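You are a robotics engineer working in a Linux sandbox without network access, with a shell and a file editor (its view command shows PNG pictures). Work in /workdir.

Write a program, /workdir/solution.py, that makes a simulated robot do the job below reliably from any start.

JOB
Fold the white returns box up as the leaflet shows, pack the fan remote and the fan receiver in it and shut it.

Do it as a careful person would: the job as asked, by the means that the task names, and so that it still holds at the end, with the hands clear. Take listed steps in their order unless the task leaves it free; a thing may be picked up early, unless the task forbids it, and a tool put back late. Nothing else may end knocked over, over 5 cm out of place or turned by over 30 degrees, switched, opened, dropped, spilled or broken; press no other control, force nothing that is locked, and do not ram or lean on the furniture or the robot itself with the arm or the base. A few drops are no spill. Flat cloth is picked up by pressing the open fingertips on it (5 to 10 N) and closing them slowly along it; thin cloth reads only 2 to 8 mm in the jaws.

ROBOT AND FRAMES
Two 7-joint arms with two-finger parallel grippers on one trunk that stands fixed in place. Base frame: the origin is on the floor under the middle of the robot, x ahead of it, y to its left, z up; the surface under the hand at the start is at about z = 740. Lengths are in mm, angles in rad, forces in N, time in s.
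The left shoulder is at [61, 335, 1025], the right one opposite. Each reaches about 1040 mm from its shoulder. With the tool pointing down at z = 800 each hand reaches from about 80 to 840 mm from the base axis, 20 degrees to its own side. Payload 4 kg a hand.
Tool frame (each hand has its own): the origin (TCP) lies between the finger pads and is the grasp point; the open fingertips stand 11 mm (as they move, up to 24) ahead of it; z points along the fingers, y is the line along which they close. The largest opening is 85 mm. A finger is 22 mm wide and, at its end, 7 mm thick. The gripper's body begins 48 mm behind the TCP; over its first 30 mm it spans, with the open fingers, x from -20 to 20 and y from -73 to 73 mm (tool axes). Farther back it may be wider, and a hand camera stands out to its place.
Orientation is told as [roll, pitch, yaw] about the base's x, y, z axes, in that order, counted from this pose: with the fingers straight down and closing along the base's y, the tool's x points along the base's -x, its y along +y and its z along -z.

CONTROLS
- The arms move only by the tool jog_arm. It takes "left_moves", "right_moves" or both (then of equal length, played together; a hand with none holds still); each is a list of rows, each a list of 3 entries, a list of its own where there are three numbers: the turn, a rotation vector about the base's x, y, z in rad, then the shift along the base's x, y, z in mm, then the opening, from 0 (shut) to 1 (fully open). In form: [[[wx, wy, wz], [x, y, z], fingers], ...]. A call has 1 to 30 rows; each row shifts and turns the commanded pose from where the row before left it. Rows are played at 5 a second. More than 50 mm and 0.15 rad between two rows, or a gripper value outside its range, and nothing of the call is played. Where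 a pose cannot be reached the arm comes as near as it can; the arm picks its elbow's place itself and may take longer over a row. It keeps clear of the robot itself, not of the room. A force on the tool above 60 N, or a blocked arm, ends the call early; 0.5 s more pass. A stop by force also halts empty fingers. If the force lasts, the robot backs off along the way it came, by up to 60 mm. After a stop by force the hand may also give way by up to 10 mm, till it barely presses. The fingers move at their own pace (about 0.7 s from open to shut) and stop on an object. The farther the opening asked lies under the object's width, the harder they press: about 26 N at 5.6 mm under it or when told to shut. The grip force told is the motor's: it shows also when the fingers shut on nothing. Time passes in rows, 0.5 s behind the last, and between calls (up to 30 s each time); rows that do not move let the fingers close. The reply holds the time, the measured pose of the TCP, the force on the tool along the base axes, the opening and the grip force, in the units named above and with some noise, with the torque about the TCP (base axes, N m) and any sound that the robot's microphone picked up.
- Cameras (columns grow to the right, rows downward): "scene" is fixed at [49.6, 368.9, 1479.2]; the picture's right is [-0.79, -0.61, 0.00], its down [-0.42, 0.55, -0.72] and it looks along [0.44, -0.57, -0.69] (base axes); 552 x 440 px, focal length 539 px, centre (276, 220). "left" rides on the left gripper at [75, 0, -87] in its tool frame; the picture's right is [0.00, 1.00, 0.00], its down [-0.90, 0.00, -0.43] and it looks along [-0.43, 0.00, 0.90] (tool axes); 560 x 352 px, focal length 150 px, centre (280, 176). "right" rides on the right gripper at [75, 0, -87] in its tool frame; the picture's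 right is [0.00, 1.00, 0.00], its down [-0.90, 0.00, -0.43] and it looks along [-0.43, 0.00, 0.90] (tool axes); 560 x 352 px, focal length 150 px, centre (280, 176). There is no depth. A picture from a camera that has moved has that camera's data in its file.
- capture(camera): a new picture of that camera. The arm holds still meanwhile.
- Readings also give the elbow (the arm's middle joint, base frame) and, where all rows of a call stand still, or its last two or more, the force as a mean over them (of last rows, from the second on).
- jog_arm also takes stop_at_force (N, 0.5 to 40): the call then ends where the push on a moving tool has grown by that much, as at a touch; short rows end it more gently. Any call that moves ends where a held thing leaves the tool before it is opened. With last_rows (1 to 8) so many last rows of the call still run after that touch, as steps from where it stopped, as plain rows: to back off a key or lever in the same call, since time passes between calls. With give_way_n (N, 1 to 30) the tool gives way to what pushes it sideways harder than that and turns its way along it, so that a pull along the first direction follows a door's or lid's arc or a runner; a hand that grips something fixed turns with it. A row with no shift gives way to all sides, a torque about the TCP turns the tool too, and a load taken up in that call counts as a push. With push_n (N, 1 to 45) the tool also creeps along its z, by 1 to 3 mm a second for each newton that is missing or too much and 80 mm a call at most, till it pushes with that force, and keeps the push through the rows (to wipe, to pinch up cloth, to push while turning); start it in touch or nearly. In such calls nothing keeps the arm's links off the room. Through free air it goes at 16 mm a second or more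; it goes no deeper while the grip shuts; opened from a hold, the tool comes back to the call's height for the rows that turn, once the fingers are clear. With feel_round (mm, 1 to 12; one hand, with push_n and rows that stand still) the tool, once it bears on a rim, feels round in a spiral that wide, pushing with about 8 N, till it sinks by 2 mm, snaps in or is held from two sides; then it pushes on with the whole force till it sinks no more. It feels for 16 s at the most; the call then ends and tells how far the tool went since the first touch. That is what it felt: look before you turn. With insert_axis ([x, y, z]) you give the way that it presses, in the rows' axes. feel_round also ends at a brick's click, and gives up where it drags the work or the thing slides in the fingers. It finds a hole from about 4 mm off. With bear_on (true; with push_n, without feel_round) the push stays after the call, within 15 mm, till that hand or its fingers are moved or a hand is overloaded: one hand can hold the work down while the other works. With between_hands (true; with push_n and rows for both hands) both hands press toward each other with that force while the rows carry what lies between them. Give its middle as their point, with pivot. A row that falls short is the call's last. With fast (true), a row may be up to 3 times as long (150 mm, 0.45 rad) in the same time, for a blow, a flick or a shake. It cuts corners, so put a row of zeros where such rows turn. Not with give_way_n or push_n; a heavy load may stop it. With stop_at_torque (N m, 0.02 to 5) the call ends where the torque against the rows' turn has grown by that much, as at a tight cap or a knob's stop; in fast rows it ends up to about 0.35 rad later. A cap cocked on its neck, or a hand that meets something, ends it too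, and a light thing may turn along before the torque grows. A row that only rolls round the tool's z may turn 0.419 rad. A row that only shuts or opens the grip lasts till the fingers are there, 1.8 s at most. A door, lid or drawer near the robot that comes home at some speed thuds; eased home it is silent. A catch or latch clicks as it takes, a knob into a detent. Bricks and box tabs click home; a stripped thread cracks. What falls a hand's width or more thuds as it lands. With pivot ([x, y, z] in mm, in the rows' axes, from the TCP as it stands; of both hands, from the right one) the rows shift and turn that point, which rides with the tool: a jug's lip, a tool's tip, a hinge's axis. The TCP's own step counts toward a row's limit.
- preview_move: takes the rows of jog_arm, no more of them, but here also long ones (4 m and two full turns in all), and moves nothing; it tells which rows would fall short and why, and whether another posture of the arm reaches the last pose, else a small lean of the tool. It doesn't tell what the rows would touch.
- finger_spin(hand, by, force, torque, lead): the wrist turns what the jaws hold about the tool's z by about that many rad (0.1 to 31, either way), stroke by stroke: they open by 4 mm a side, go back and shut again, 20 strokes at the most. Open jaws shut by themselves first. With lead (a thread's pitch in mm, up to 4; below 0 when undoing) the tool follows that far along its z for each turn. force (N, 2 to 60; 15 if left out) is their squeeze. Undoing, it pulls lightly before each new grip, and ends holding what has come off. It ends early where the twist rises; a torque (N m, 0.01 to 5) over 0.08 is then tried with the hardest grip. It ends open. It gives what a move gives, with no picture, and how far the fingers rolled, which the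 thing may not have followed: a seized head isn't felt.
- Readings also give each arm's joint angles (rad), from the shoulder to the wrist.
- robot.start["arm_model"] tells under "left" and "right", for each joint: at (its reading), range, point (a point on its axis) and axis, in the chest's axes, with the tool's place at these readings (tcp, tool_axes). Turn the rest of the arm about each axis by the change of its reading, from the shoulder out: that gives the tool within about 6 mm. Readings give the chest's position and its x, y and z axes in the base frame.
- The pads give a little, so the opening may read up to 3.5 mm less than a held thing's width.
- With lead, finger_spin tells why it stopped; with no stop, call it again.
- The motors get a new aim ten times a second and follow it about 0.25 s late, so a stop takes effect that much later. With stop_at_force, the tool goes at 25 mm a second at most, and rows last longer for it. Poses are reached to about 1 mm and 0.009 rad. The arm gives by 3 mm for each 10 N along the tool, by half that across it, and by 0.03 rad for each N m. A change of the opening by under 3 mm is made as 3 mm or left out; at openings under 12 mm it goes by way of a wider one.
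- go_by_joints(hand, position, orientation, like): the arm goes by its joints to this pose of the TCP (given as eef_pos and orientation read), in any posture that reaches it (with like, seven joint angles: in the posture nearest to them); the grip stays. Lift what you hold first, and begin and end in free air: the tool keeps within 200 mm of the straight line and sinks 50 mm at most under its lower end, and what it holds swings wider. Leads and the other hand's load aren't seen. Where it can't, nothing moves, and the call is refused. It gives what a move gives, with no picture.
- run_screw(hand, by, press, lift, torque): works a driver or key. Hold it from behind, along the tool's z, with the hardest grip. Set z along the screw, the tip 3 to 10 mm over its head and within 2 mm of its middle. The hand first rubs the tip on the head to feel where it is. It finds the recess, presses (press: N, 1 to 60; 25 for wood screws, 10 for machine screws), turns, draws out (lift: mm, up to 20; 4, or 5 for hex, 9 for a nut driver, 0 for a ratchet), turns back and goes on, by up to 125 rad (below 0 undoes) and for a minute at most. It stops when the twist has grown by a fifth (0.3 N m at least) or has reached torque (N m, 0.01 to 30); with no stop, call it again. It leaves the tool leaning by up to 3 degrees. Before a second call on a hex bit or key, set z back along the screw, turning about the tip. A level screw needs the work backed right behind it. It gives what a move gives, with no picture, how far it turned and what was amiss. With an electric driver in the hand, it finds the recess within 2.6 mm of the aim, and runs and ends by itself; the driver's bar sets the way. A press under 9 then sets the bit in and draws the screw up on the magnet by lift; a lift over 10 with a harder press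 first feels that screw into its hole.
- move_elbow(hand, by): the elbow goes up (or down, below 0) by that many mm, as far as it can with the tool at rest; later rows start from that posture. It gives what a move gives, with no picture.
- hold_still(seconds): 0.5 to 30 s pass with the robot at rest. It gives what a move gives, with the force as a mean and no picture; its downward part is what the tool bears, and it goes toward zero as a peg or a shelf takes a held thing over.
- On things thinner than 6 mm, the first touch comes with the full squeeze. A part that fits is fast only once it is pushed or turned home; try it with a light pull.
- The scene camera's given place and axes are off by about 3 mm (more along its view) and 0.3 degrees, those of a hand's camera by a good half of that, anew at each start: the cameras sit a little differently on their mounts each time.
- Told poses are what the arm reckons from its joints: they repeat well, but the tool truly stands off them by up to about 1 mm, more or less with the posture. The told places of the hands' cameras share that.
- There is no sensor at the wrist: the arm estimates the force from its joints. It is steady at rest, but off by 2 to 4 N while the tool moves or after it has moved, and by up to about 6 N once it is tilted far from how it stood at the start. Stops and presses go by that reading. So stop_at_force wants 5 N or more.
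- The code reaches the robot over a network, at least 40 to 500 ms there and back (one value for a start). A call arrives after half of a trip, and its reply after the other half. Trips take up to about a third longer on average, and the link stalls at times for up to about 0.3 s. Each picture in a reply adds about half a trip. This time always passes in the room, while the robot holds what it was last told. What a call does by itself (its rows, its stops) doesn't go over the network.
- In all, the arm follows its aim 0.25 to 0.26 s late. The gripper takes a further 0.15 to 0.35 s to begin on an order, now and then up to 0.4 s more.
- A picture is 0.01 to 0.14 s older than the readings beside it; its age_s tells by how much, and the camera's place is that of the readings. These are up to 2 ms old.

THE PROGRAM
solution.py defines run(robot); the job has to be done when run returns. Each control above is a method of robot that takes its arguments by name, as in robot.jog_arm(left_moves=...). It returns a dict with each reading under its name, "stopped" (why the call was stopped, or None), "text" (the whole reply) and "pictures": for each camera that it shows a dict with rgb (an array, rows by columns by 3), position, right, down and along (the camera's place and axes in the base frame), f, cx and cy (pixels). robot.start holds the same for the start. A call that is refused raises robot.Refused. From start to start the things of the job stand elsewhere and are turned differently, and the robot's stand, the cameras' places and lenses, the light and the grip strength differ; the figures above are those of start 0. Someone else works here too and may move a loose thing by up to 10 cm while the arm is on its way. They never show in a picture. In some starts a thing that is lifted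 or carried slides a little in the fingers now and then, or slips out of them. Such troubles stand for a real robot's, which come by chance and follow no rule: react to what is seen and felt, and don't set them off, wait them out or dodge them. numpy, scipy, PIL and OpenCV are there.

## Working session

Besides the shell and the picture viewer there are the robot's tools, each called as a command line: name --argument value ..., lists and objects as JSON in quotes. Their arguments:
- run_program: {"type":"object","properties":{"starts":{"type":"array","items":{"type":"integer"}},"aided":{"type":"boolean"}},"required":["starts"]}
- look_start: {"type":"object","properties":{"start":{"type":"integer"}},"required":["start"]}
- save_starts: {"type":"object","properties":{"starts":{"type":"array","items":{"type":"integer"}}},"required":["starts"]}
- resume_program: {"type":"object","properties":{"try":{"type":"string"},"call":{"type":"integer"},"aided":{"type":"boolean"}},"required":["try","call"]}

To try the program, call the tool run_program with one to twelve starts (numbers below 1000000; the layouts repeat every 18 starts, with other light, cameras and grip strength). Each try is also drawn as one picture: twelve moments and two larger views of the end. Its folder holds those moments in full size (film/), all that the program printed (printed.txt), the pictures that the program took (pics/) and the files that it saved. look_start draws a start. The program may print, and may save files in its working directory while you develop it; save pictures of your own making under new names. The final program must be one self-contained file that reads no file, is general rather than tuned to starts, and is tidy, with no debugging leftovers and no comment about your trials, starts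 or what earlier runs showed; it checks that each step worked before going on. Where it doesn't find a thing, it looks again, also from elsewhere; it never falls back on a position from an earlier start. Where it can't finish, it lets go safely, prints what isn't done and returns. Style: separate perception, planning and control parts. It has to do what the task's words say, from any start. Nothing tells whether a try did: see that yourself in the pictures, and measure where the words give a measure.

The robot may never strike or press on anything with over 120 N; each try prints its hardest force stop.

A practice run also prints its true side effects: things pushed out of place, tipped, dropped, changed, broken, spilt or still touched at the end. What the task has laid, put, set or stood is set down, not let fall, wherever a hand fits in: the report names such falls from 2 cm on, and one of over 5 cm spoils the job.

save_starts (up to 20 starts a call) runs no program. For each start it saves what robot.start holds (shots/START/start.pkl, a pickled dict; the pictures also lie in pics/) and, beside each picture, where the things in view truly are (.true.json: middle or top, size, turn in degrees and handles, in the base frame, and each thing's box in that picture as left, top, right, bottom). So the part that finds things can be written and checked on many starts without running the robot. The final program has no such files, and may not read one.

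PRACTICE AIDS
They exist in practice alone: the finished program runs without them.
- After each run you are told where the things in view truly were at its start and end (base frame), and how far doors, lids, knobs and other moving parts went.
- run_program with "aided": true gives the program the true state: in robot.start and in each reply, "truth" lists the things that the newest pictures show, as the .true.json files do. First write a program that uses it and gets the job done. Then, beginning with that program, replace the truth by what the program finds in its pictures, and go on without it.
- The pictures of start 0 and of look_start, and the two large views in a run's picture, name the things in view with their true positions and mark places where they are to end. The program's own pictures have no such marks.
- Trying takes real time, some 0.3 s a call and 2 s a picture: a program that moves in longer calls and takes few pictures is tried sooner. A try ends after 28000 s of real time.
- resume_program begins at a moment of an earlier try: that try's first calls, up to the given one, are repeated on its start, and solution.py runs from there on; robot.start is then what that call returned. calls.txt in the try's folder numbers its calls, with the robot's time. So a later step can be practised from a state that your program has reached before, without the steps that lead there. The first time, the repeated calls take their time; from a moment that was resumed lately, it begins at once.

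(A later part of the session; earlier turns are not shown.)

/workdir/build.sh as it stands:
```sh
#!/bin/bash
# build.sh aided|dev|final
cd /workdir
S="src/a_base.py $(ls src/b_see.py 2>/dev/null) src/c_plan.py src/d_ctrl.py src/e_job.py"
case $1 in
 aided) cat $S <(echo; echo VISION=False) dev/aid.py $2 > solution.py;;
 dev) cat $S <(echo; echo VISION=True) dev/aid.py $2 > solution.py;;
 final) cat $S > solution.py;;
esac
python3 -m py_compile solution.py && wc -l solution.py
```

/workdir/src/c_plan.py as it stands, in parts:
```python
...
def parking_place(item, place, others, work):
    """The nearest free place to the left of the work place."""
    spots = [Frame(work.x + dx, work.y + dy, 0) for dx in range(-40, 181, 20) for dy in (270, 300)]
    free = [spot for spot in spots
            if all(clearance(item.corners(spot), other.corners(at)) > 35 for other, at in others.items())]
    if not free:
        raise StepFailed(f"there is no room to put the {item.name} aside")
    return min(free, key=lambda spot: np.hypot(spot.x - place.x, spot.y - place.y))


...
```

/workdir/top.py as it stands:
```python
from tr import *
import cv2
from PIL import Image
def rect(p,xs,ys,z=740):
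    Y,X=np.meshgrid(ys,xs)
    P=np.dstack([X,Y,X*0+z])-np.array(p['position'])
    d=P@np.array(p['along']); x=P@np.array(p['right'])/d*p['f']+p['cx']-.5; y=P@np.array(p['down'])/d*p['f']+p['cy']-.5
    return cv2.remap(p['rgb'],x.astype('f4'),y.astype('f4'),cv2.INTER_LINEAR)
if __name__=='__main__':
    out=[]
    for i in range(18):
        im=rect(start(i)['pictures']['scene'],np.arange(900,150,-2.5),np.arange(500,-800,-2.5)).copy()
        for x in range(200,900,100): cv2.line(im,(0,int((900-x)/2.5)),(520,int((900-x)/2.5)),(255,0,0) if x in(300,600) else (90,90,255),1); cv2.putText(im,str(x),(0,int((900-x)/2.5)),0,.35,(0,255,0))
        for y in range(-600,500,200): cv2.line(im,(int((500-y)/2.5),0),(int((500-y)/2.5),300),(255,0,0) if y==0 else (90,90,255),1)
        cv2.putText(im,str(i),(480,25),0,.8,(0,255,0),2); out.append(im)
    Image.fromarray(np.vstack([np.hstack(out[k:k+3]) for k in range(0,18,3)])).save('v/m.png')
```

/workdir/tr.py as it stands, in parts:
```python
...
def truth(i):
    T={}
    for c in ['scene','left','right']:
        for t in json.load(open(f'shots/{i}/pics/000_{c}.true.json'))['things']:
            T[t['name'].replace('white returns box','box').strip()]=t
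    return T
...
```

```bash
cd /workdir; python3 - <<'E'
from tr import *
for i in range(18):
    T=truth(i); b=T['box']; l=T.get('box leaflet')
    print(i,b['centre'][:2],b['yaw'],'rem',T['fan remote']['centre'][:2],T['fan remote']['yaw']-90,'rec',T['fan receiver']['centre'][:2],T['fan receiver']['yaw']-90,'leaf',l and (l['centre'],l['yaw']))
E
python3 top.py
```

```text
0 [525.0, -221.0] 139.0 rem [618.0, 20.0] -22.0 rec [406.0, 103.0] 17.0 leaf None
1 [533.0, -245.0] 145.0 rem [580.0, 7.0] -165.0 rec [406.0, 124.0] -254.0 leaf None
2 [410.0, -247.0] 179.0 rem [614.0, 37.0] -77.0 rec [355.0, 59.0] -66.0 leaf ([730.0, -401.0, 873.0], -96.0)
3 [376.0, -408.0] -160.0 rem [459.0, -65.0] -1.0 rec [577.0, 137.0] 19.0 leaf ([720.0, -309.0, 873.0], -86.0)
4 [409.0, -276.0] -158.0 rem [477.0, -4.0] -202.0 rec [595.0, 105.0] -221.0 leaf ([722.0, -387.0, 873.0], -73.0)
5 [447.0, -110.0] -152.0 rem [395.0, 141.0] 62.0 rec [625.0, 156.0] -193.0 leaf None
6 [385.0, -211.0] -174.0 rem [295.0, 85.0] -4.0 rec [345.0, 279.0] -121.0 leaf ([727.0, -239.0, 873.0], -88.0)
7 [500.0, -250.0] 169.0 rem [578.0, 10.0] -28.0 rec [631.0, 224.0] -123.0 leaf None
8 [587.0, -195.0] 155.0 rem [725.0, 81.0] -190.0 rec [533.0, 199.0] -122.0 leaf None
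9 [370.0, -334.0] 166.0 rem [480.0, -44.0] -182.0 rec [433.0, 189.0] 39.0 leaf ([739.0, -332.0, 873.0], -87.0)
10 [480.0, -197.0] 142.0 rem [516.0, 171.0] -5.0 rec [342.0, 135.0] -45.0 leaf None
11 [447.0, -336.0] 179.0 rem [427.0, -88.0] -142.0 rec [623.0, -18.0] -132.0 leaf ([825.0, -375.0, 873.0], -87.0)
12 [418.0, -148.0] -167.0 rem [609.0, 110.0] -49.0 rec [408.0, 244.0] -214.0 leaf ([736.0, -259.0, 873.0], -106.0)
13 [430.0, -179.0] -171.0 rem [478.0, 55.0] -178.0 rec [676.0, 151.0] -152.0 leaf ([775.0, -159.0, 873.0], -105.0)
14 [397.0, -150.0] 150.0 rem [424.0, 126.0] -8.0 rec [392.0, 251.0] 44.0 leaf ([717.0, -151.0, 873.0], -75.0)
15 [444.0, -216.0] 169.0 rem [494.0, 137.0] -269.0 rec [610.0, 168.0] -67.0 leaf ([744.0, -220.0, 873.0], -78.0)
16 [421.0, -76.0] 164.0 rem [515.0, 131.0] -194.0 rec [423.0, 253.0] -75.0 leaf None
17 [487.0, -76.0] 122.0 rem [471.0, 224.0] 89.0 rec [586.0, 247.0] -169.0 leaf None
```

View /workdir/v/m.png

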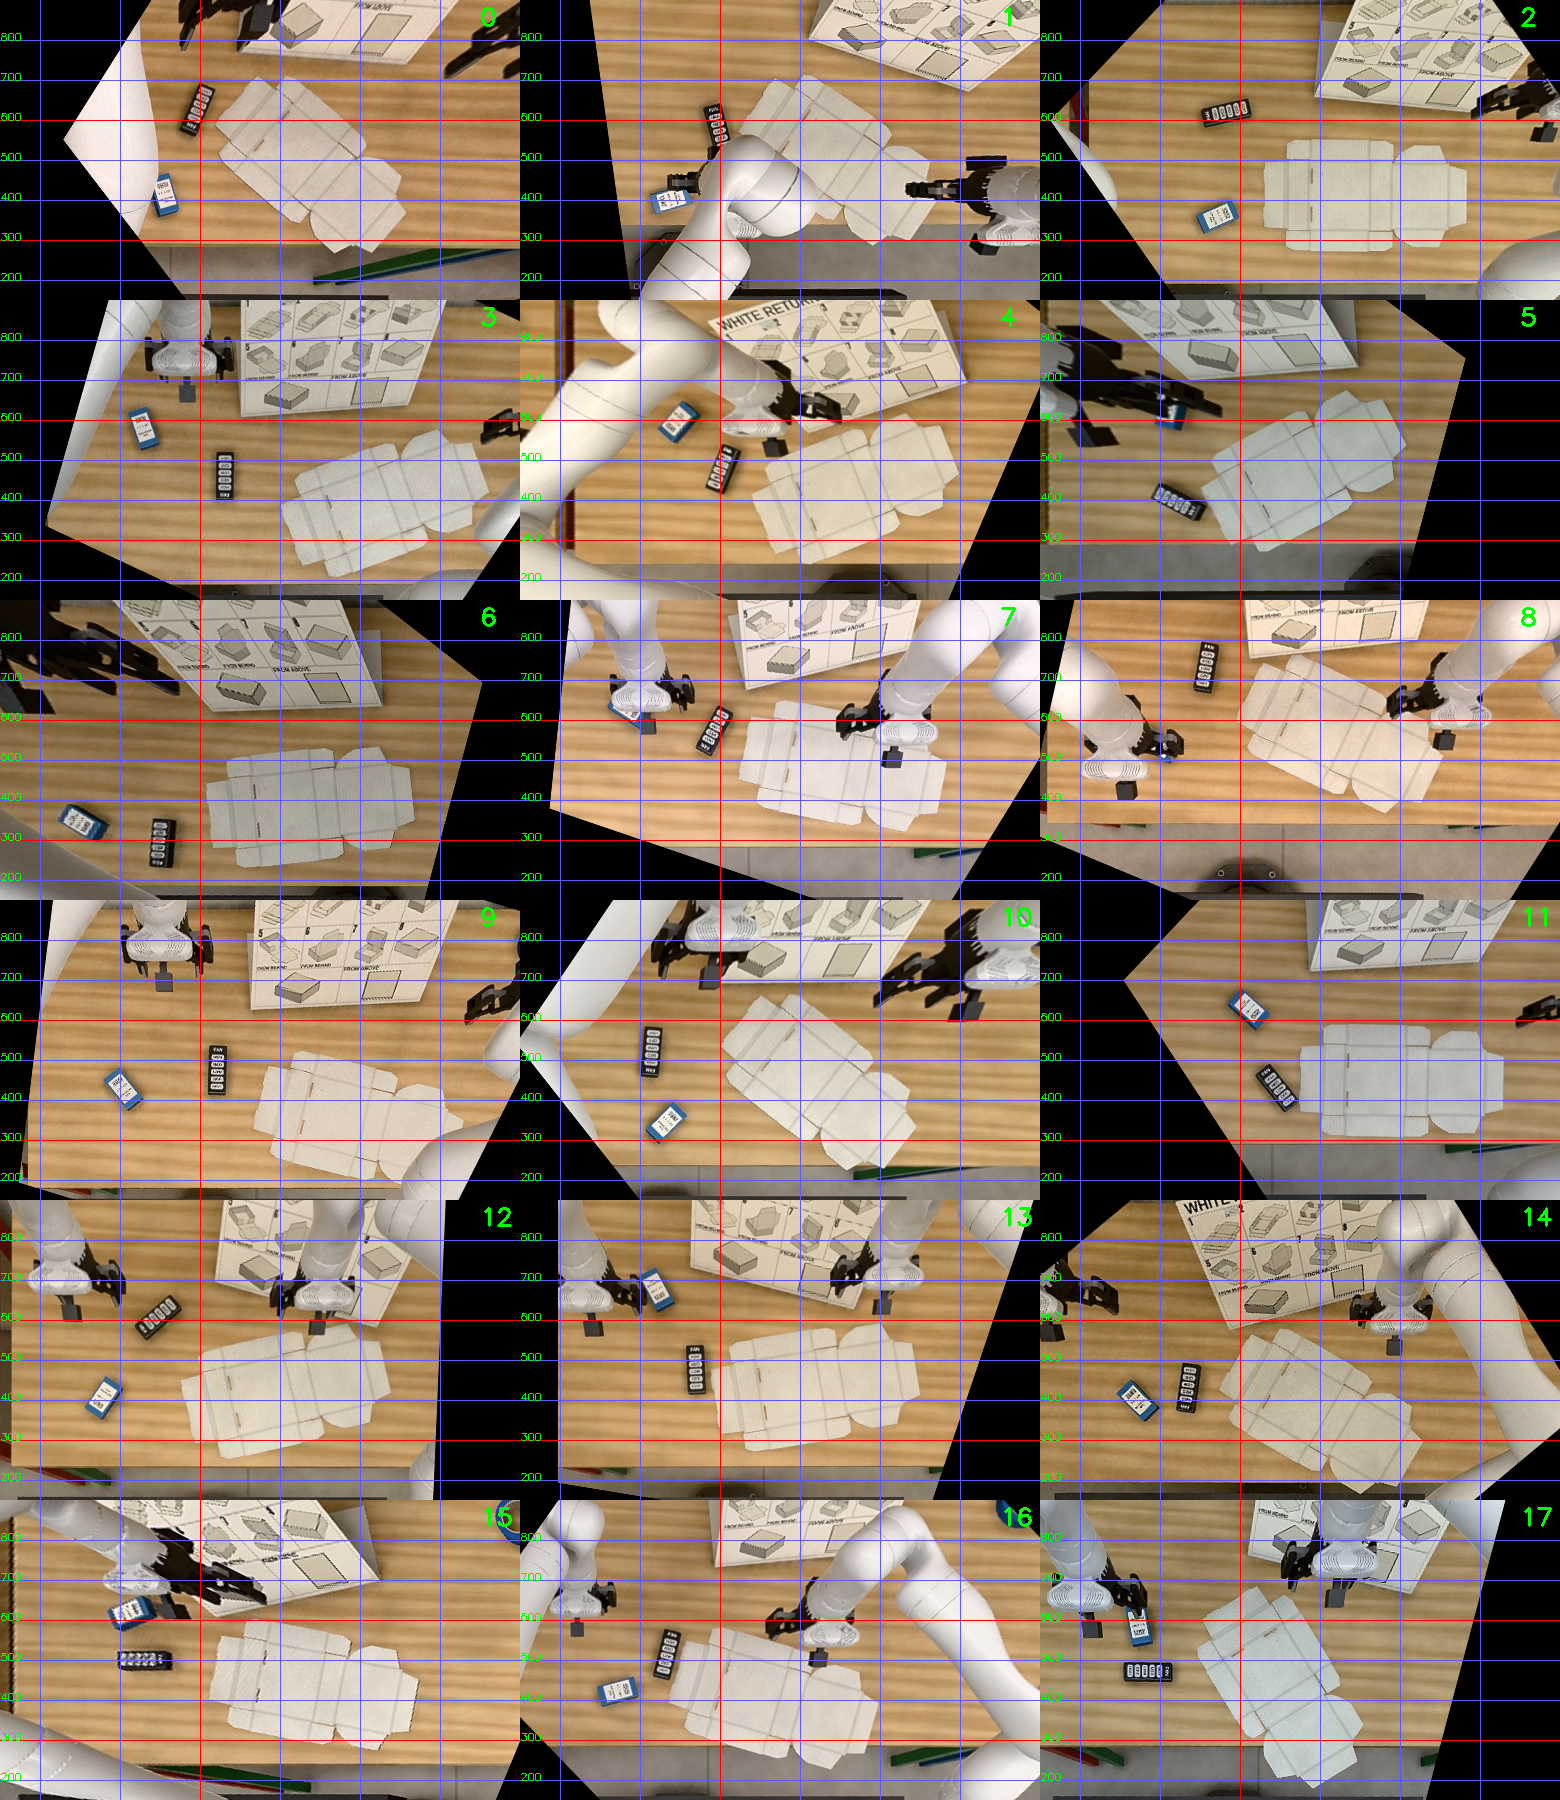

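```bash
cd /workdir; sed -i 's/for dx in range(-40, 181, 20) for dy in (270, 300)/for dx in range(-40, 241, 20) for dy in (270, 300)/' src/c_plan.py; ./build.sh aided; python3 dev/mock.py 10 10 | cut -c1-200
```

```text
1057 solution.py
10 t 441 calls 214 pics 39 work Frame(x=470.0, y=10, yaw=180) [(('inner_wall', 'left'), (np.float64(-0.08), 'press', array([489.,  83., 741.]), array([ 0.84,  0.9 ,  0.  ,  2.23,  2.3 ,  0.73, -3.14])
10 t 441 calls 214 pics 39 work Frame(x=470.0, y=10, yaw=180) [(('inner_wall', 'left'), (np.float64(-0.08), 'press', array([489.,  83., 741.]), array([ 0.84,  0.9 ,  0.  ,  2.23,  2.3 ,  0.73, -3.14])
```

run_program --starts '[4,17,9,8]' --aided true

```text
start 4: the program ran to its end; ended at 313 s after 174 calls; force stops 1, the hardest at 60 N; side effects: returns box front is still touched; returns box inner is still touched; picture: runs/039_start4/film.png
truly, at the start (base frame, mm): white returns box middle [409.0, -276.0, 741.0], turned -158.0 degrees; fan remote middle [477.0, -4.0, 748.0], turned -112.0 degrees; white returns box inside top [409.0, -277.0, 743.0], turned -158.0 degrees; fan receiver middle [595.0, 105.0, 749.0], turned -131.0 degrees; box leaflet middle [722.0, -387.0, 873.0], turned -73.0 degrees; white returns box lid middle [483.0, -463.0, 741.0], turned to 0.0 degrees (shut 90.0, open 0.0); white returns box back wall middle [447.0, -372.0, 741.0], turned to -0.0 degrees (shut 90.0, open 0.0); white returns box left lid wing middle [579.0, -428.0, 741.0], turned to 0.0 degrees (shut 90.0, open 0.0); white returns box left back ear middle [552.0, -329.0, 741.0], turned to 0.0 degrees (shut 90.0, open 0.0); white returns box lid flap middle [517.0, -550.0, 741.0], turned to 0.0 degrees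 (shut 90.0, open 0.0); white returns box right lid wing middle [389.0, -503.0, 741.0], turned to 0.0 degrees (shut 90.0, open 0.0); white returns box right back ear middle [341.0, -413.0, 741.0], turned to 0.0 degrees (shut 90.0, open 0.0); white returns box left side middle [514.0, -234.0, 741.0], turned to -0.0 degrees (shut 90.0, open 0.0); white returns box right side middle [304.0, -317.0, 741.0], turned to -0.0 degrees (shut 90.0, open 0.0); white returns box left front ear middle [476.0, -139.0, 741.0], turned to -0.0 degrees (shut 90.0, open 0.0); white returns box inner wall middle [349.0, -124.0, 741.0], turned to -0.0 degrees (shut 90.0, open 0.0)
truly, at the end (base frame, mm): white returns box middle [376.0, 42.0, 885.0], turned -176.0 degrees; fan remote middle [440.0, 279.0, 748.0], turned -90.0 degrees; white returns box inside top [376.0, 40.0, 886.0], turned -176.0 degrees; fan receiver middle [599.0, 279.0, 749.0], turned -91.0 degrees; white returns box front wall middle [370.0, 107.0, 933.0], turned to 89.3 degrees (shut 90.0, open 0.0); white returns box inner wall middle [371.0, 94.0, 934.0], turned to 110.0 degrees (shut 90.0, open 0.0); white returns box wall top middle [370.0, 96.0, 960.0], turned to 54.1 degrees (shut 90.0, open 0.0); white returns box left front ear middle [428.0, 108.0, 935.0], turned to 89.5 degrees (shut 90.0, open 0.0); white returns box right back ear middle [323.0, -41.0, 888.0], turned to 88.0 degrees (shut 90.0, open 0.0); white returns box left back ear middle [440.0, -33.0, 891.0], turned to 87.9 degrees (shut 90.0, open 0.0); white returns box back wall middle [384.0, -56.0, 854.0], turned to -1.3 degrees (shut 90.0, open 0.0); white returns box left side middle [463.0, 41.0, 913.0], turned to 87.5 degrees (shut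 90.0, open 0.0); white returns box right side middle [288.0, 28.0, 908.0], turned to 87.5 degrees (shut 90.0, open 0.0); white returns box lid middle [392.0, -149.0, 822.0], turned to -0.3 degrees (shut 90.0, open 0.0); white returns box right lid wing middle [290.0, -159.0, 819.0], turned to 0.6 degrees (shut 90.0, open 0.0); white returns box left lid wing middle [494.0, -144.0, 824.0], turned to 0.2 degrees (shut 90.0, open 0.0)
truly, parts that move: white returns box lid turns from 90 (shut) to 0 (open) degrees: 0 at the start, -0.5 to 0.6 on the way, -0.3 at the end; white returns box back wall turns from 90 (shut) to 0 (open) degrees: -0 at the start, -1.7 to 0.5 on the way, -1.3 at the end; white returns box left lid wing turns from 90 (shut) to 0 (open) degrees: 0 at the start, 0 to 0.2 on the way, 0.2 at the end; white returns box left back ear turns from 90 (shut) to 0 (open) degrees: 0 at the start, -11.1 to 172 on the way, 87.9 at the end; white returns box lid flap turns from 90 (shut) to 0 (open) degrees: 0 at the start, 0 to 0.1 on the way, 0.1 at the end; white returns box right lid wing turns from 90 (shut) to 0 (open) degrees: 0 at the start, 0 to 0.6 on the way, 0.6 at the end; white returns box right back ear turns from 90 (shut) to 0 (open) degrees: 0 at the start, -12 to 172 on the way, 88 at the end; white returns box left side turns from 90 (shut) to 0 (open) degrees: -0 at the start, -0 to 140 on the way, 87.5 at the end
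the commanded pose is now the measured one
   #144 t260 press l:e(0 0 0) F(-2 1 8) WT=64 IW=108
   #145 t266 lift WT=62 BW=-2
STEP inner_wall  try2 #145 t266
   #146 t269 go FRONT=52 WT=39 IW=72 BW=0 FS=83 FFE=88 NS=83 NBE=88 NFE=88
   box 399.1 -0.0 183.8 
   #148 t272 go 
   #149 t273 pin_card r:e(-0 -0 15) F(-6 -7 37) 
   #150 t275 go r:e(0 -0 15) F(-5 -7 38) 
   box 399.3 -0.0 183.8 
   #152 t277 go r:e(0 0 15) F(-5 -7 37) 
   #153 t280 roll_inner_wall r:e(0 0 15) F(-5 -7 37) FRONT=86 WT=38 IW=69 FFE=89 NFE=89
   #154 t281 roll_inner_wall r:e(0 0 15) F(-4 -7 37) 
   #155 t282 roll_inner_wall r:e(0 0 15) F(-4 -7 37) FRONT=90 IW=87 FFE=92 NFE=92
   #156 t283 roll_inner_wall l:e(1 -0 8) F(-4 2 16) r:e(0 0 15) F(-4 -7 37) WT=37 IW=100 FS=84 FFE=90 NFE=90
   #157 t284 roll_inner_wall l:e(1 -2 5) F(-1 -0 12) r:e(0 0 15) F(-4 -6 37) WT=40 IW=107 FS=85 NS=85
   FAIL stopped in row 4 (left hand): the held thing left the tool; the commanded pose is now the measured one
   #158 t288 lock_front_wall WT=53 IW=111 FS=87 NS=87
   #159 t290 lift IW=109
STEP inner_wall  try3 #159 t290
   #160 t292 go FRONT=52 WT=38 IW=72 FS=83 FBE=88 FFE=88 NS=83 NFE=88
   box 368.0 30.0 183.9 
   #162 t295 go 
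   #163 t296 pin_card r:e(0 -1 15) F(-5 -8 39) 
   #164 t298 go r:e(0 -1 15) F(-5 -8 39) 
   box 368.2 30.0 183.9 
   #166 t300 go r:e(0 -0 15) F(-4 -7 38) 
   #167 t302 roll_inner_wall r:e(1 -0 16) F(-4 -7 38) FRONT=87 IW=69 FFE=89 NFE=89
   #168 t304 roll_inner_wall r:e(1 -0 16) F(-4 -7 38) 
   #169 t305 roll_inner_wall l:e(2 -0 3) F(-2 2 6) r:e(1 -0 16) F(-4 -6 38) FRONT=91 WT=37 IW=87 FFE=93 NFE=93
   #170 t306 roll_inner_wall l:e(1 -1 5) F(-4 3 13) r:e(1 -0 16) F(-4 -6 38) FRONT=89 IW=102 FS=84 FFE=90 NS=84 NFE=90
   #171 t307 roll_inner_wall l:e(2 -1 4) F(-2 2 11) r:e(1 -0 16) F(-4 -6 38) WT=40 IW=109 FS=85 NS=85
   FAIL stopped in row 7 (left hand): the held thing left the tool; the commanded pose is now the measured one
   #172 t310 lock_front_wall WT=54 IW=112 FS=88 NS=88
   #173 t312 lift IW=110 BW=-1
   #174 t313 lift 
Could not roll the inner wall over and lock it: stopped in row 7 (left hand): the held thing left the tool; the commanded pose is now the measured one.
Not done: roll the inner wall over and lock it; fold up the back wall; fold in the far wing; fold in the near wing; fold in the flap; pack the fan receiver; pack the fan remote; shut the lid.
real 1514 angles B=0 FRONT=89 WT=54 IW=110 BW=-1 LID=-0 FLAP=0 FS=88 FW=0 FBE=88 FFE=90 NS=88 NW=1 NBE=88 NFE=90

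start 17: the program ran to its end; ended at 104 s after 64 calls; force stops 0; side effects: none; picture: runs/039_start17/film.png
truly, at the start (base frame, mm): white returns box middle [487.0, -76.0, 741.0], turned 122.0 degrees; fan remote middle [471.0, 224.0, 748.0], turned 179.0 degrees; white returns box inside top [486.0, -76.0, 743.0], turned 122.0 degrees; fan receiver middle [586.0, 247.0, 749.0], turned -79.0 degrees; white returns box left side middle [546.0, -172.0, 741.0], turned to -0.0 degrees (shut 90.0, open 0.0); white returns box left front ear middle [634.0, -118.0, 741.0], turned to -0.0 degrees (shut 90.0, open 0.0); white returns box left back ear middle [459.0, -226.0, 741.0], turned to 0.0 degrees (shut 90.0, open 0.0); white returns box front wall middle [575.0, -21.0, 741.0], turned to -0.0 degrees (shut 90.0, open 0.0); white returns box back wall middle [399.0, -130.0, 741.0], turned to -0.0 degrees (shut 90.0, open 0.0); white returns box right front ear middle [515.0, 74.0, 741.0], turned to -0.0 degrees (shut 90.0, open 0.0); white returns box wall top middle [601.0, -6.0, 741.0], turned to -0.0 degrees (shut 90.0, open 0.0); white returns box inner wall middle [626.0, 10.0, 741.0], turned to -0.0 degrees (shut 90.0, open 0.0); white returns box right side middle [428.0, 21.0, 741.0], turned to 0.0 degrees (shut 90.0, open 0.0); white returns box left lid wing middle [366.0, -270.0, 741.0], turned to 0.0 degrees (shut 90.0, open 0.0); white returns box right back ear middle [341.0, -33.0, 741.0], turned to 0.0 degrees (shut 90.0, open 0.0); white returns box lid middle [316.0, -181.0, 741.0], turned to -0.0 degrees (shut 90.0, open 0.0)
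truly, at the end (base frame, mm): white returns box middle [480.0, 10.0, 742.0], turned 176.0 degrees; fan remote middle [431.0, 282.0, 748.0], turned 91.0 degrees; white returns box inside top [480.0, 8.0, 743.0], turned 176.0 degrees; fan receiver middle [591.0, 280.0, 749.0], turned -90.0 degrees; white returns box inner wall middle [491.0, 172.0, 742.0], turned to -0.0 degrees (shut 90.0, open 0.0); white returns box wall top middle [489.0, 143.0, 742.0], turned to 0.3 degrees (shut 90.0, open 0.0); white returns box front wall middle [487.0, 113.0, 741.0], turned to 0.0 degrees (shut 90.0, open 0.0); white returns box right front ear middle [374.0, 119.0, 742.0], turned to 0.0 degrees (shut 90.0, open 0.0); white returns box back wall middle [474.0, -93.0, 742.0], turned to -0.0 degrees (shut 90.0, open 0.0); white returns box left front ear middle [600.0, 105.0, 742.0], turned to 0.1 degrees (shut 90.0, open 0.0); white returns box right back ear middle [361.0, -85.0, 742.0], turned to 0.0 degrees (shut 90.0, open 0.0); white returns box lid middle [467.0, -191.0, 741.0], turned to 0.0 degrees (shut 90.0, open 0.0); white returns box right lid wing middle [365.0, -188.0, 742.0], turned to 0.1 degrees (shut 90.0, open 0.0); white returns box right side middle [367.0, 17.0, 742.0], turned to 0.0 degrees (shut 90.0, open 0.0); white returns box left back ear middle [586.0, -100.0, 742.0], turned to 0.0 degrees (shut 90.0, open 0.0); white returns box left side middle [593.0, 2.0, 742.0], turned to 0.1 degrees (shut 90.0, open 0.0)
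truly, parts that move: white returns box left side turns from 90 (shut) to 0 (open) degrees: -0 at the start, -0 to 0.1 on the way, 0.1 at the end; white returns box left front ear turns from 90 (shut) to 0 (open) degrees: -0 at the start, -0 to 0.1 on the way, 0.1 at the end; white returns box left back ear turns from 90 (shut) to 0 (open) degrees: 0 at the start, 0 to 0 on the way, 0 at the end; white returns box front wall turns from 90 (shut) to 0 (open) degrees: -0 at the start, -0 to -0 on the way, 0 at the end; white returns box back wall turns from 90 (shut) to 0 (open) degrees: -0 at the start, -0 to -0 on the way, -0 at the end; white returns box right front ear turns from 90 (shut) to 0 (open) degrees: -0 at the start, -0 to -0 on the way, 0 at the end; white returns box wall top turns from 90 (shut) to 0 (open) degrees: -0 at the start, -0 to 0.3 on the way, 0.3 at the end; white returns box inner wall turns from 90 (shut) to 0 (open) degrees: -0 at the start, -0 to -0 on the way, -0 at the end
STEP survey  try0 #0 t0
   #1 t5 turn_cameras_ahead 
   item fan receiver (586 247 11)
   item fan remote (471 224 269)
  -> True
STEP lay_ready  try0 #3 t5
   #4 t8 go 
   item fan receiver (586 247 11)
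   #6 t10 go 
   #7 t12 pick_up 
   #8 t14 set_opening 
   #9 t15 set_down 
   #10 t17 go 
   #11 t18 set_down 
   #12 t20 set_opening 
   #13 t22 lift 
   #14 t24 go 
   item fan receiver (591 280 0)
   #16 t26 go 
   item fan remote (471 224 269)
   #18 t30 go 
   #19 t31 pick_up 
   #20 t34 set_opening 
   #21 t35 set_down 
   #22 t38 go 
   #23 t39 set_down 
   #24 t42 set_opening 
   #25 t44 lift 
   #26 t45 go 
   item fan remote (431 282 181)
   #28 t48 go 
   box 487.1 -75.5 121.6 
   #30 t52 go 
   #31 t53 slide_blank l:e(-0 -0 6) F(-1 2 8) r:e(1 -0 5) F(-4 -1 15) 
   #32 t57 slide_blank l:e(1 -5 6) F(0 -5 10) r:e(2 -3 6) F(0 -8 12) 
   #33 t58 lift 
   #34 t60 go 
   #35 t62 go 
   box 502.3 -3.9 161.1 
  -> False
STEP lay_ready  try1 #36 t62
   #37 t64 go 
   box 502.3 -3.9 161.1 
   #39 t67 go 
   #40 t68 slide_blank l:e(0 0 6) F(-4 1 10) r:e(-0 -0 6) F(-1 -2 13) 
   #41 t70 slide_blank l:e(3 -3 6) F(0 -4 9) r:e(-0 -2 5) F(-5 -8 16) 
   #42 t72 lift 
   #43 t74 go 
   #44 t76 go 
   box 493.3 6.0 170.2 
  -> False
STEP lay_ready  try2 #45 t76
   #46 t78 go 
   box 493.3 6.0 170.2 
   #48 t80 go 
   #49 t81 slide_blank l:e(-1 0 6) F(-4 0 10) r:e(-0 -0 5) F(-4 -2 14) 
   #50 t84 slide_blank l:e(4 -2 6) F(4 -1 10) r:e(-2 -2 6) F(-6 -4 12) 
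   #51 t85 lift 
   #52 t87 go 
   #53 t89 go 
   box 486.3 8.0 173.7 
  -> False
STEP lay_ready  try3 #54 t89
   #55 t90 go 
   box 486.3 8.0 173.7 
   #57 t93 go 
   #58 t94 slide_blank l:e(-0 0 6) F(-2 1 13) r:e(-0 -1 6) F(-3 -2 12) 
   #59 t96 slide_blank l:e(5 -1 6) F(3 -0 11) r:e(-0 -1 6) F(-4 -6 12) 
   #60 t98 lift 
   #61 t100 go 
   #62 t102 go 
   box 480.2 9.8 176.2 
  -> False
   #64 t104 lift 
Could not lay the blank ready: it did not come out right.
Not done: lay the blank ready; fold up the far side; fold up the near side; fold in the far back ear; fold in the near back ear; fold in the far front ear; fold in the near front ear; stand the far side upright; stand the near side upright; fold up the front wall; roll the inner wall over and lock it; fold up the back wall; fold in the far wing; fold in the near wing; fold in the flap; pack the fan receiver; pack the fan remote; shut the lid.
real 366 angles B=0 FRONT=0 WT=0 IW=-0 BW=-0 LID=0 FLAP=0 FS=0 FW=0 FBE=0 FFE=0 NS=0 NW=0 NBE=0 NFE=0

start 9: the program ran to its end; ended at 295 s after 164 calls; force stops 0; side effects: none; picture: runs/039_start9/film.png
truly, at the start (base frame, mm): white returns box middle [370.0, -334.0, 741.0], turned 166.0 degrees; fan remote middle [480.0, -44.0, 748.0], turned -92.0 degrees; white returns box inside top [370.0, -336.0, 743.0], turned 166.0 degrees; fan receiver middle [433.0, 189.0, 749.0], turned 129.0 degrees; white returns box left lid wing middle [421.0, -557.0, 741.0], turned to 0.0 degrees (shut 90.0, open 0.0); white returns box left back ear middle [455.0, -461.0, 741.0], turned to 0.0 degrees (shut 90.0, open 0.0); white returns box lid middle [322.0, -530.0, 741.0], turned to 0.0 degrees (shut 90.0, open 0.0); white returns box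 lid flap middle [300.0, -620.0, 741.0], turned to 0.0 degrees (shut 90.0, open 0.0); white returns box back wall middle [346.0, -435.0, 741.0], turned to -0.0 degrees (shut 90.0, open 0.0); white returns box left side middle [480.0, -361.0, 741.0], turned to -0.0 degrees (shut 90.0, open 0.0); white returns box right lid wing middle [222.0, -508.0, 741.0], turned to 0.0 degrees (shut 90.0, open 0.0); box leaflet middle [739.0, -332.0, 873.0], turned -87.0 degrees; white returns box right back ear middle [236.0, -407.0, 741.0], turned to 0.0 degrees (shut 90.0, open 0.0); white returns box left front ear middle [505.0, -262.0, 741.0], turned to -0.0 degrees (shut 90.0, open 0.0); white returns box inner wall middle [409.0, -176.0, 741.0], turned to -0.0 degrees (shut 90.0, open 0.0); white returns box wall top middle [402.0, -205.0, 741.0], turned to -0.0 degrees (shut 90.0, open 0.0)
truly, at the end (base frame, mm): white returns box middle [391.0, 49.0, 742.0], turned -178.0 degrees; fan remote middle [589.0, 279.0, 748.0], turned -90.0 degrees; white returns box inside top [391.0, 47.0, 743.0], turned -178.0 degrees; fan receiver middle [427.0, 279.0, 749.0], turned 90.0 degrees; white returns box inner wall middle [388.0, 133.0, 799.0], turned to 71.2 degrees (shut 90.0, open 0.0); white returns box wall top middle [387.0, 158.0, 787.0], turned to 37.1 degrees (shut 90.0, open 0.0); white returns box front wall middle [387.0, 142.0, 763.0], turned to 52.1 degrees (shut 90.0, open 0.0); white returns box right front ear middle [328.0, 121.0, 771.0], turned to 86.7 degrees (shut 90.0, open 0.0); white returns box left front ear middle [449.0, 127.0, 772.0], turned to 85.7 degrees (shut 90.0, open 0.0); white returns box left back ear middle [455.0, -23.0, 772.0], turned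 to 87.5 degrees (shut 90.0, open 0.0); white returns box right back ear middle [333.0, -28.0, 771.0], turned to 87.6 degrees (shut 90.0, open 0.0); white returns box right side middle [301.0, 45.0, 768.0], turned to 83.1 degrees (shut 90.0, open 0.0); white returns box left side middle [481.0, 52.0, 768.0], turned to 82.6 degrees (shut 90.0, open 0.0); white returns box back wall middle [395.0, -54.0, 742.0], turned to 0.1 degrees (shut 90.0, open 0.0); white returns box lid middle [399.0, -152.0, 742.0], turned to -0.2 degrees (shut 90.0, open 0.0); white returns box left lid wing middle [501.0, -151.0, 742.0], turned to 0.6 degrees (shut 90.0, open 0.0)
truly, parts that move: white returns box left lid wing turns from 90 (shut) to 0 (open) degrees: 0 at the start, 0 to 0.6 on the way, 0.6 at the end; white returns box left back ear turns from 90 (shut) to 0 (open) degrees: 0 at the start, -9.4 to 172 on the way, 87.5 at the end; white returns box lid turns from 90 (shut) to 0 (open) degrees: 0 at the start, -0.6 to 0.2 on the way, -0.2 at the end; white returns box lid flap turns from 90 (shut) to 0 (open) degrees: 0 at the start, 0 to 0.2 on the way, 0.2 at the end; white returns box back wall turns from 90 (shut) to 0 (open) degrees: -0 at the start, -1.8 to 0.3 on the way, 0.1 at the end; white returns box left side turns from 90 (shut) to 0 (open) degrees: -0 at the start, -0 to 139.2 on the way, 82.6 at the end; white returns box right lid wing turns from 90 (shut) to 0 (open) degrees: 0 at the start, 0 to 0.1 on the way, 0.1 at the end; white returns box right back ear turns from 90 (shut) to 0 (open) degrees: 0 at the start, -11.1 to 172 on the way, 87.6 at the end
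r:e(7 2 16) F(5 -0 29) WT=70 IW=101 FS=88 NS=88
   #134 t249 press l:e(-3 -0 18) F(-14 4 44) r:e(7 2 16) F(5 -1 28) WT=72 IW=100
   #136 t252 press l:e(-3 -0 9) F(-9 4 18) r:e(7 2 16) F(5 -1 29) 
   FAIL stopped in row 1 (left hand): the held thing left the tool; the commanded pose is now the measured one
   #137 t254 set_opening l:e(0 0 0) F(-7 3 7) WT=70 IW=110
   #138 t256 lift BW=-2
STEP inner_wall  try2 #138 t256
   #139 t258 go FRONT=51 WT=39 IW=72 BW=-0 FS=83 FBE=88 FFE=88 NS=83 NBE=88 NFE=88
   box 403.5 49.5 179.8 
   #141 t260 go 
   #142 t261 pin_card r:e(-0 -0 16) F(-4 -7 35) 
   #143 t262 go r:e(-0 -0 16) F(-3 -7 36) 
   box 403.8 49.9 179.7 
   #145 t264 go r:e(-0 -0 16) F(-3 -7 35) 
   #146 t267 roll_inner_wall r:e(0 0 16) F(-3 -6 35) FRONT=87 WT=38 IW=68 FFE=89 NFE=89
   #147 t268 roll_inner_wall r:e(0 0 16) F(-3 -6 35) FRONT=88 FFE=91 NFE=90
   #148 t270 roll_inner_wall r:e(0 0 16) F(-3 -6 35) IW=88 FS=84
   #149 t271 roll_inner_wall l:e(0 -1 6) F(0 2 13) r:e(0 0 16) F(-2 -6 35) WT=36 IW=103 FFE=89 NS=84 NFE=89
   #150 t272 roll_inner_wall l:e(0 -2 5) F(0 1 14) r:e(0 0 16) F(-2 -6 34) WT=40 IW=110 FS=85 NS=85
   FAIL stopped in row 6 (left hand): the held thing left the tool; the commanded pose is now the measured one
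   #151 t274 lock_front_wall FRONT=90 WT=54 IW=112 FS=88 NS=88
   #152 t278 lift IW=110 BW=-1
STEP inner_wall  try3 #152 t278
   #153 t279 go FRONT=52 WT=39 IW=72 BW=0 FS=83 FFE=88 NS=83 NFE=88
   box 389.1 68.3 182.2 
   #155 t281 go 
   #156 t282 pin_card r:e(0 -1 16) F(-3 -7 33) 
   #157 t284 go r:e(0 -1 16) F(-3 -8 33) 
   box 389.1 68.6 182.2 
   #159 t286 go r:e(0 -0 16) F(-3 -7 34) 
   #160 t289 roll_inner_wall r:e(1 -0 16) F(-2 -6 32) FRONT=86 WT=38 IW=68 FFE=89 NFE=89
   #161 t290 roll_inner_wall r:e(1 -0 16) F(-2 -6 32) FRONT=87
   FAIL stopped in row 2 (left hand): the held thing left the tool; the commanded pose is now the measured one
   #162 t292 roll_inner_wall FRONT=88 WT=35 IW=90 FS=83
   #163 t294 lift FRONT=52 WT=37 IW=71 FS=83 FFE=86 NFE=87
   #164 t295 lift 
Could not roll the inner wall over and lock it: stopped in row 2 (left hand): the held thing left the tool; the commanded pose is now the measured one.
Not done: roll the inner wall over and lock it; fold up the back wall; fold in the far wing; fold in the near wing; fold in the flap; pack the fan receiver; pack the fan remote; shut the lid.
real 1411 angles B=0 FRONT=52 WT=37 IW=71 BW=0 LID=-0 FLAP=0 FS=83 FW=1 FBE=88 FFE=86 NS=83 NW=0 NBE=88 NFE=87

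start 8: the program ran to its end; ended at 111 s after 64 calls; force stops 0; side effects: none; picture: runs/039_start8/film.png
truly, at the start (base frame, mm): white returns box middle [587.0, -195.0, 741.0], turned 155.0 degrees; fan remote middle [725.0, 81.0, 748.0], turned -100.0 degrees; white returns box inside top [587.0, -197.0, 743.0], turned 155.0 degrees; fan receiver middle [533.0, 199.0, 749.0], turned -32.0 degrees; white returns box lid middle [501.0, -377.0, 741.0], turned to 0.0 degrees (shut 90.0, open 0.0); white returns box back wall middle [543.0, -288.0, 741.0], turned to -0.0 degrees (shut 90.0, open 0.0); white returns box left lid wing middle [592.0, -424.0, 741.0], turned to 0.0 degrees (shut 90.0, open 0.0); white returns box right lid wing middle [407.0, -336.0, 741.0], turned to 0.0 degrees (shut 90.0, open 0.0); white returns box left back ear middle [645.0, -336.0, 741.0], turned to 0.0 degrees (shut 90.0, open 0.0); white returns box lid flap middle [461.0, -461.0, 741.0], turned to 0.0 degrees (shut 90.0, open 0.0); white returns box right back ear middle [441.0, -239.0, 741.0], turned to 0.0 degrees (shut 90.0, open 0.0); white returns box left side middle [689.0, -244.0, 741.0], turned to -0.0 degrees (shut 90.0, open 0.0); white returns box right side middle [485.0, -147.0, 741.0], turned to -0.0 degrees (shut 90.0, open 0.0); white returns box front wall middle [632.0, -102.0, 741.0], turned to -0.0 degrees (shut 90.0, open 0.0); white returns box right front ear middle [529.0, -54.0, 741.0], turned to -0.0 degrees (shut 90.0, open 0.0); white returns box left front ear middle [733.0, -151.0, 741.0], turned to -0.0 degrees (shut 90.0, open 0.0)
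truly, at the end (base frame, mm): white returns box middle [480.0, 9.0, 742.0], turned 177.0 degrees; fan remote middle [710.0, 279.0, 748.0], turned -90.0 degrees; white returns box inside top [480.0, 7.0, 743.0], turned 177.0 degrees; fan receiver middle [530.0, 280.0, 749.0], turned -90.0 degrees; white returns box inner wall middle [490.0, 171.0, 742.0], turned to 0.0 degrees (shut 90.0, open 0.0); white returns box wall top middle [488.0, 142.0, 742.0], turned to 0.2 degrees (shut 90.0, open 0.0); white returns box front wall middle [486.0, 112.0, 742.0], turned to 0.0 degrees (shut 90.0, open 0.0); white returns box right front ear middle [374.0, 118.0, 742.0], turned to 0.0 degrees (shut 90.0, open 0.0); white returns box back wall middle [474.0, -94.0, 742.0], turned to -0.0 degrees (shut 90.0, open 0.0); white returns box left front ear middle [599.0, 105.0, 742.0], turned to 0.2 degrees (shut 90.0, open 0.0); white returns box right back ear middle [361.0, -87.0, 742.0], turned to 0.0 degrees (shut 90.0, open 0.0); white returns box lid middle [468.0, -192.0, 742.0], turned to 0.0 degrees (shut 90.0, open 0.0); white returns box right lid wing middle [366.0, -189.0, 742.0], turned to 0.1 degrees (shut 90.0, open 0.0); white returns box right side middle [367.0, 16.0, 742.0], turned to 0.0 degrees (shut 90.0, open 0.0); white returns box left back ear middle [587.0, -100.0, 742.0], turned to 0.0 degrees (shut 90.0, open 0.0); white returns box left side middle [593.0, 2.0, 742.0], turned to 0.0 degrees (shut 90.0, open 0.0)
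truly, parts that move: white returns box lid turns from 90 (shut) to 0 (open) degrees: 0 at the start, 0 to 0 on the way, 0 at the end; white returns box back wall turns from 90 (shut) to 0 (open) degrees: -0 at the start, -0 to -0 on the way, -0 at the end; white returns box left lid wing turns from 90 (shut) to 0 (open) degrees: 0 at the start, 0 to 0.1 on the way, 0.1 at the end; white returns box right lid wing turns from 90 (shut) to 0 (open) degrees: 0 at the start, 0 to 0.1 on the way, 0.1 at the end; white returns box left back ear turns from 90 (shut) to 0 (open) degrees: 0 at the start, 0 to 0 on the way, 0 at the end; white returns box lid flap turns from 90 (shut) to 0 (open) degrees: 0 at the start, 0 to 0 on the way, 0 at the end; white returns box right back ear turns from 90 (shut) to 0 (open) degrees: 0 at the start, 0 to 0 on the way, 0 at the end; white returns box left side turns from 90 (shut) to 0 (open) degrees: -0 at the start, -0 to -0 on the way, 0 at the end
STEP survey  try0 #0 t0
   #1 t5 turn_cameras_ahead 
   item fan receiver (533 199 58)
   item fan remote (725 81 -10)
  -> True
STEP lay_ready  try0 #3 t5
   #4 t8 go 
   item fan receiver (533 199 58)
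   #6 t12 go 
   #7 t13 pick_up 
   #8 t15 set_opening 
   #9 t17 set_down 
   #10 t19 go 
   #11 t21 set_down 
   #12 t23 set_opening 
   #13 t24 lift 
   #14 t26 go 
   item fan receiver (530 280 0)
   #16 t29 go 
   box 587.3 -195.1 154.6 
   #18 t33 go 
   #19 t35 slide_blank l:e(0 0 6) F(-5 1 6) r:e(-1 -0 5) F(-2 -0 9) 
   #20 t40 slide_blank l:e(1 -3 6) F(-2 -3 10) r:e(1 -3 5) F(-2 -4 10) 
   #21 t42 lift 
   #22 t43 go 
   #23 t45 go 
   box 509.5 -14.6 167.4 
  -> False
STEP lay_ready  try1 #24 t45
   #25 t48 go 
   item fan remote (727 89 -18)
   #27 t51 go 
   #28 t53 pick_up 
   #29 t55 set_opening 
   #30 t56 set_down 
   #31 t59 go 
   #32 t60 set_down 
   #33 t63 set_opening 
   #34 t65 lift 
   #35 t66 go 
   item fan remote (710 279 0)
   #37 t69 go 
   box 509.3 -14.5 167.6 
   #39 t72 go 
   #40 t73 slide_blank l:e(0 -0 6) F(-5 1 8) r:e(-0 -0 5) F(-2 -1 12) 
   #41 t76 slide_blank l:e(2 -4 6) F(-1 -3 7) r:e(2 -3 5) F(-1 -6 10) 
   #42 t77 lift 
   #43 t79 go 
   #44 t81 go 
   box 494.4 4.2 171.9 
  -> False
STEP lay_ready  try2 #45 t81
   #46 t83 go 
   box 494.4 4.2 171.9 
   #48 t86 go 
   #49 t87 slide_blank l:e(-1 -0 6) F(-6 -1 11) r:e(-0 0 5) F(-4 -2 12) 
   #50 t90 slide_blank l:e(4 -3 6) F(2 -4 8) r:e(1 -2 5) F(-2 -4 12) 
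   #51 t92 lift 
   #52 t93 go 
   #53 t95 go 
   box 485.0 7.8 175.1 
  -> False
STEP lay_ready  try3 #54 t95
   #55 t97 go 
   box 485.0 7.8 175.1 
   #57 t100 go 
   #58 t101 slide_blank l:e(1 1 5) F(-5 2 12) r:e(-0 0 5) F(-4 -3 12) 
   #59 t104 slide_blank l:e(5 -1 6) F(4 -3 8) r:e(1 -1 5) F(-1 -4 14) 
   #60 t106 lift 
   #61 t107 go 
   #62 t109 go 
   box 480.0 8.9 176.5 
  -> False
   #64 t111 lift 
Could not lay the blank ready: it did not come out right.
Not done: lay the blank ready; fold up the far side; fold up the near side; fold in the far back ear; fold in the near back ear; fold in the far front ear; fold in the near front ear; stand the far side upright; stand the near side upright; fold up the front wall; roll the inner wall over and lock it; fold up the back wall; fold in the far wing; fold in the near wing; fold in the flap; pack the fan receiver; pack the fan remote; shut the lid.
real 389 angles B=0 FRONT=0 WT=0 IW=0 BW=-0 LID=0 FLAP=0 FS=0 FW=0 FBE=0 FFE=0 NS=0 NW=0 NBE=0 NFE=0
```

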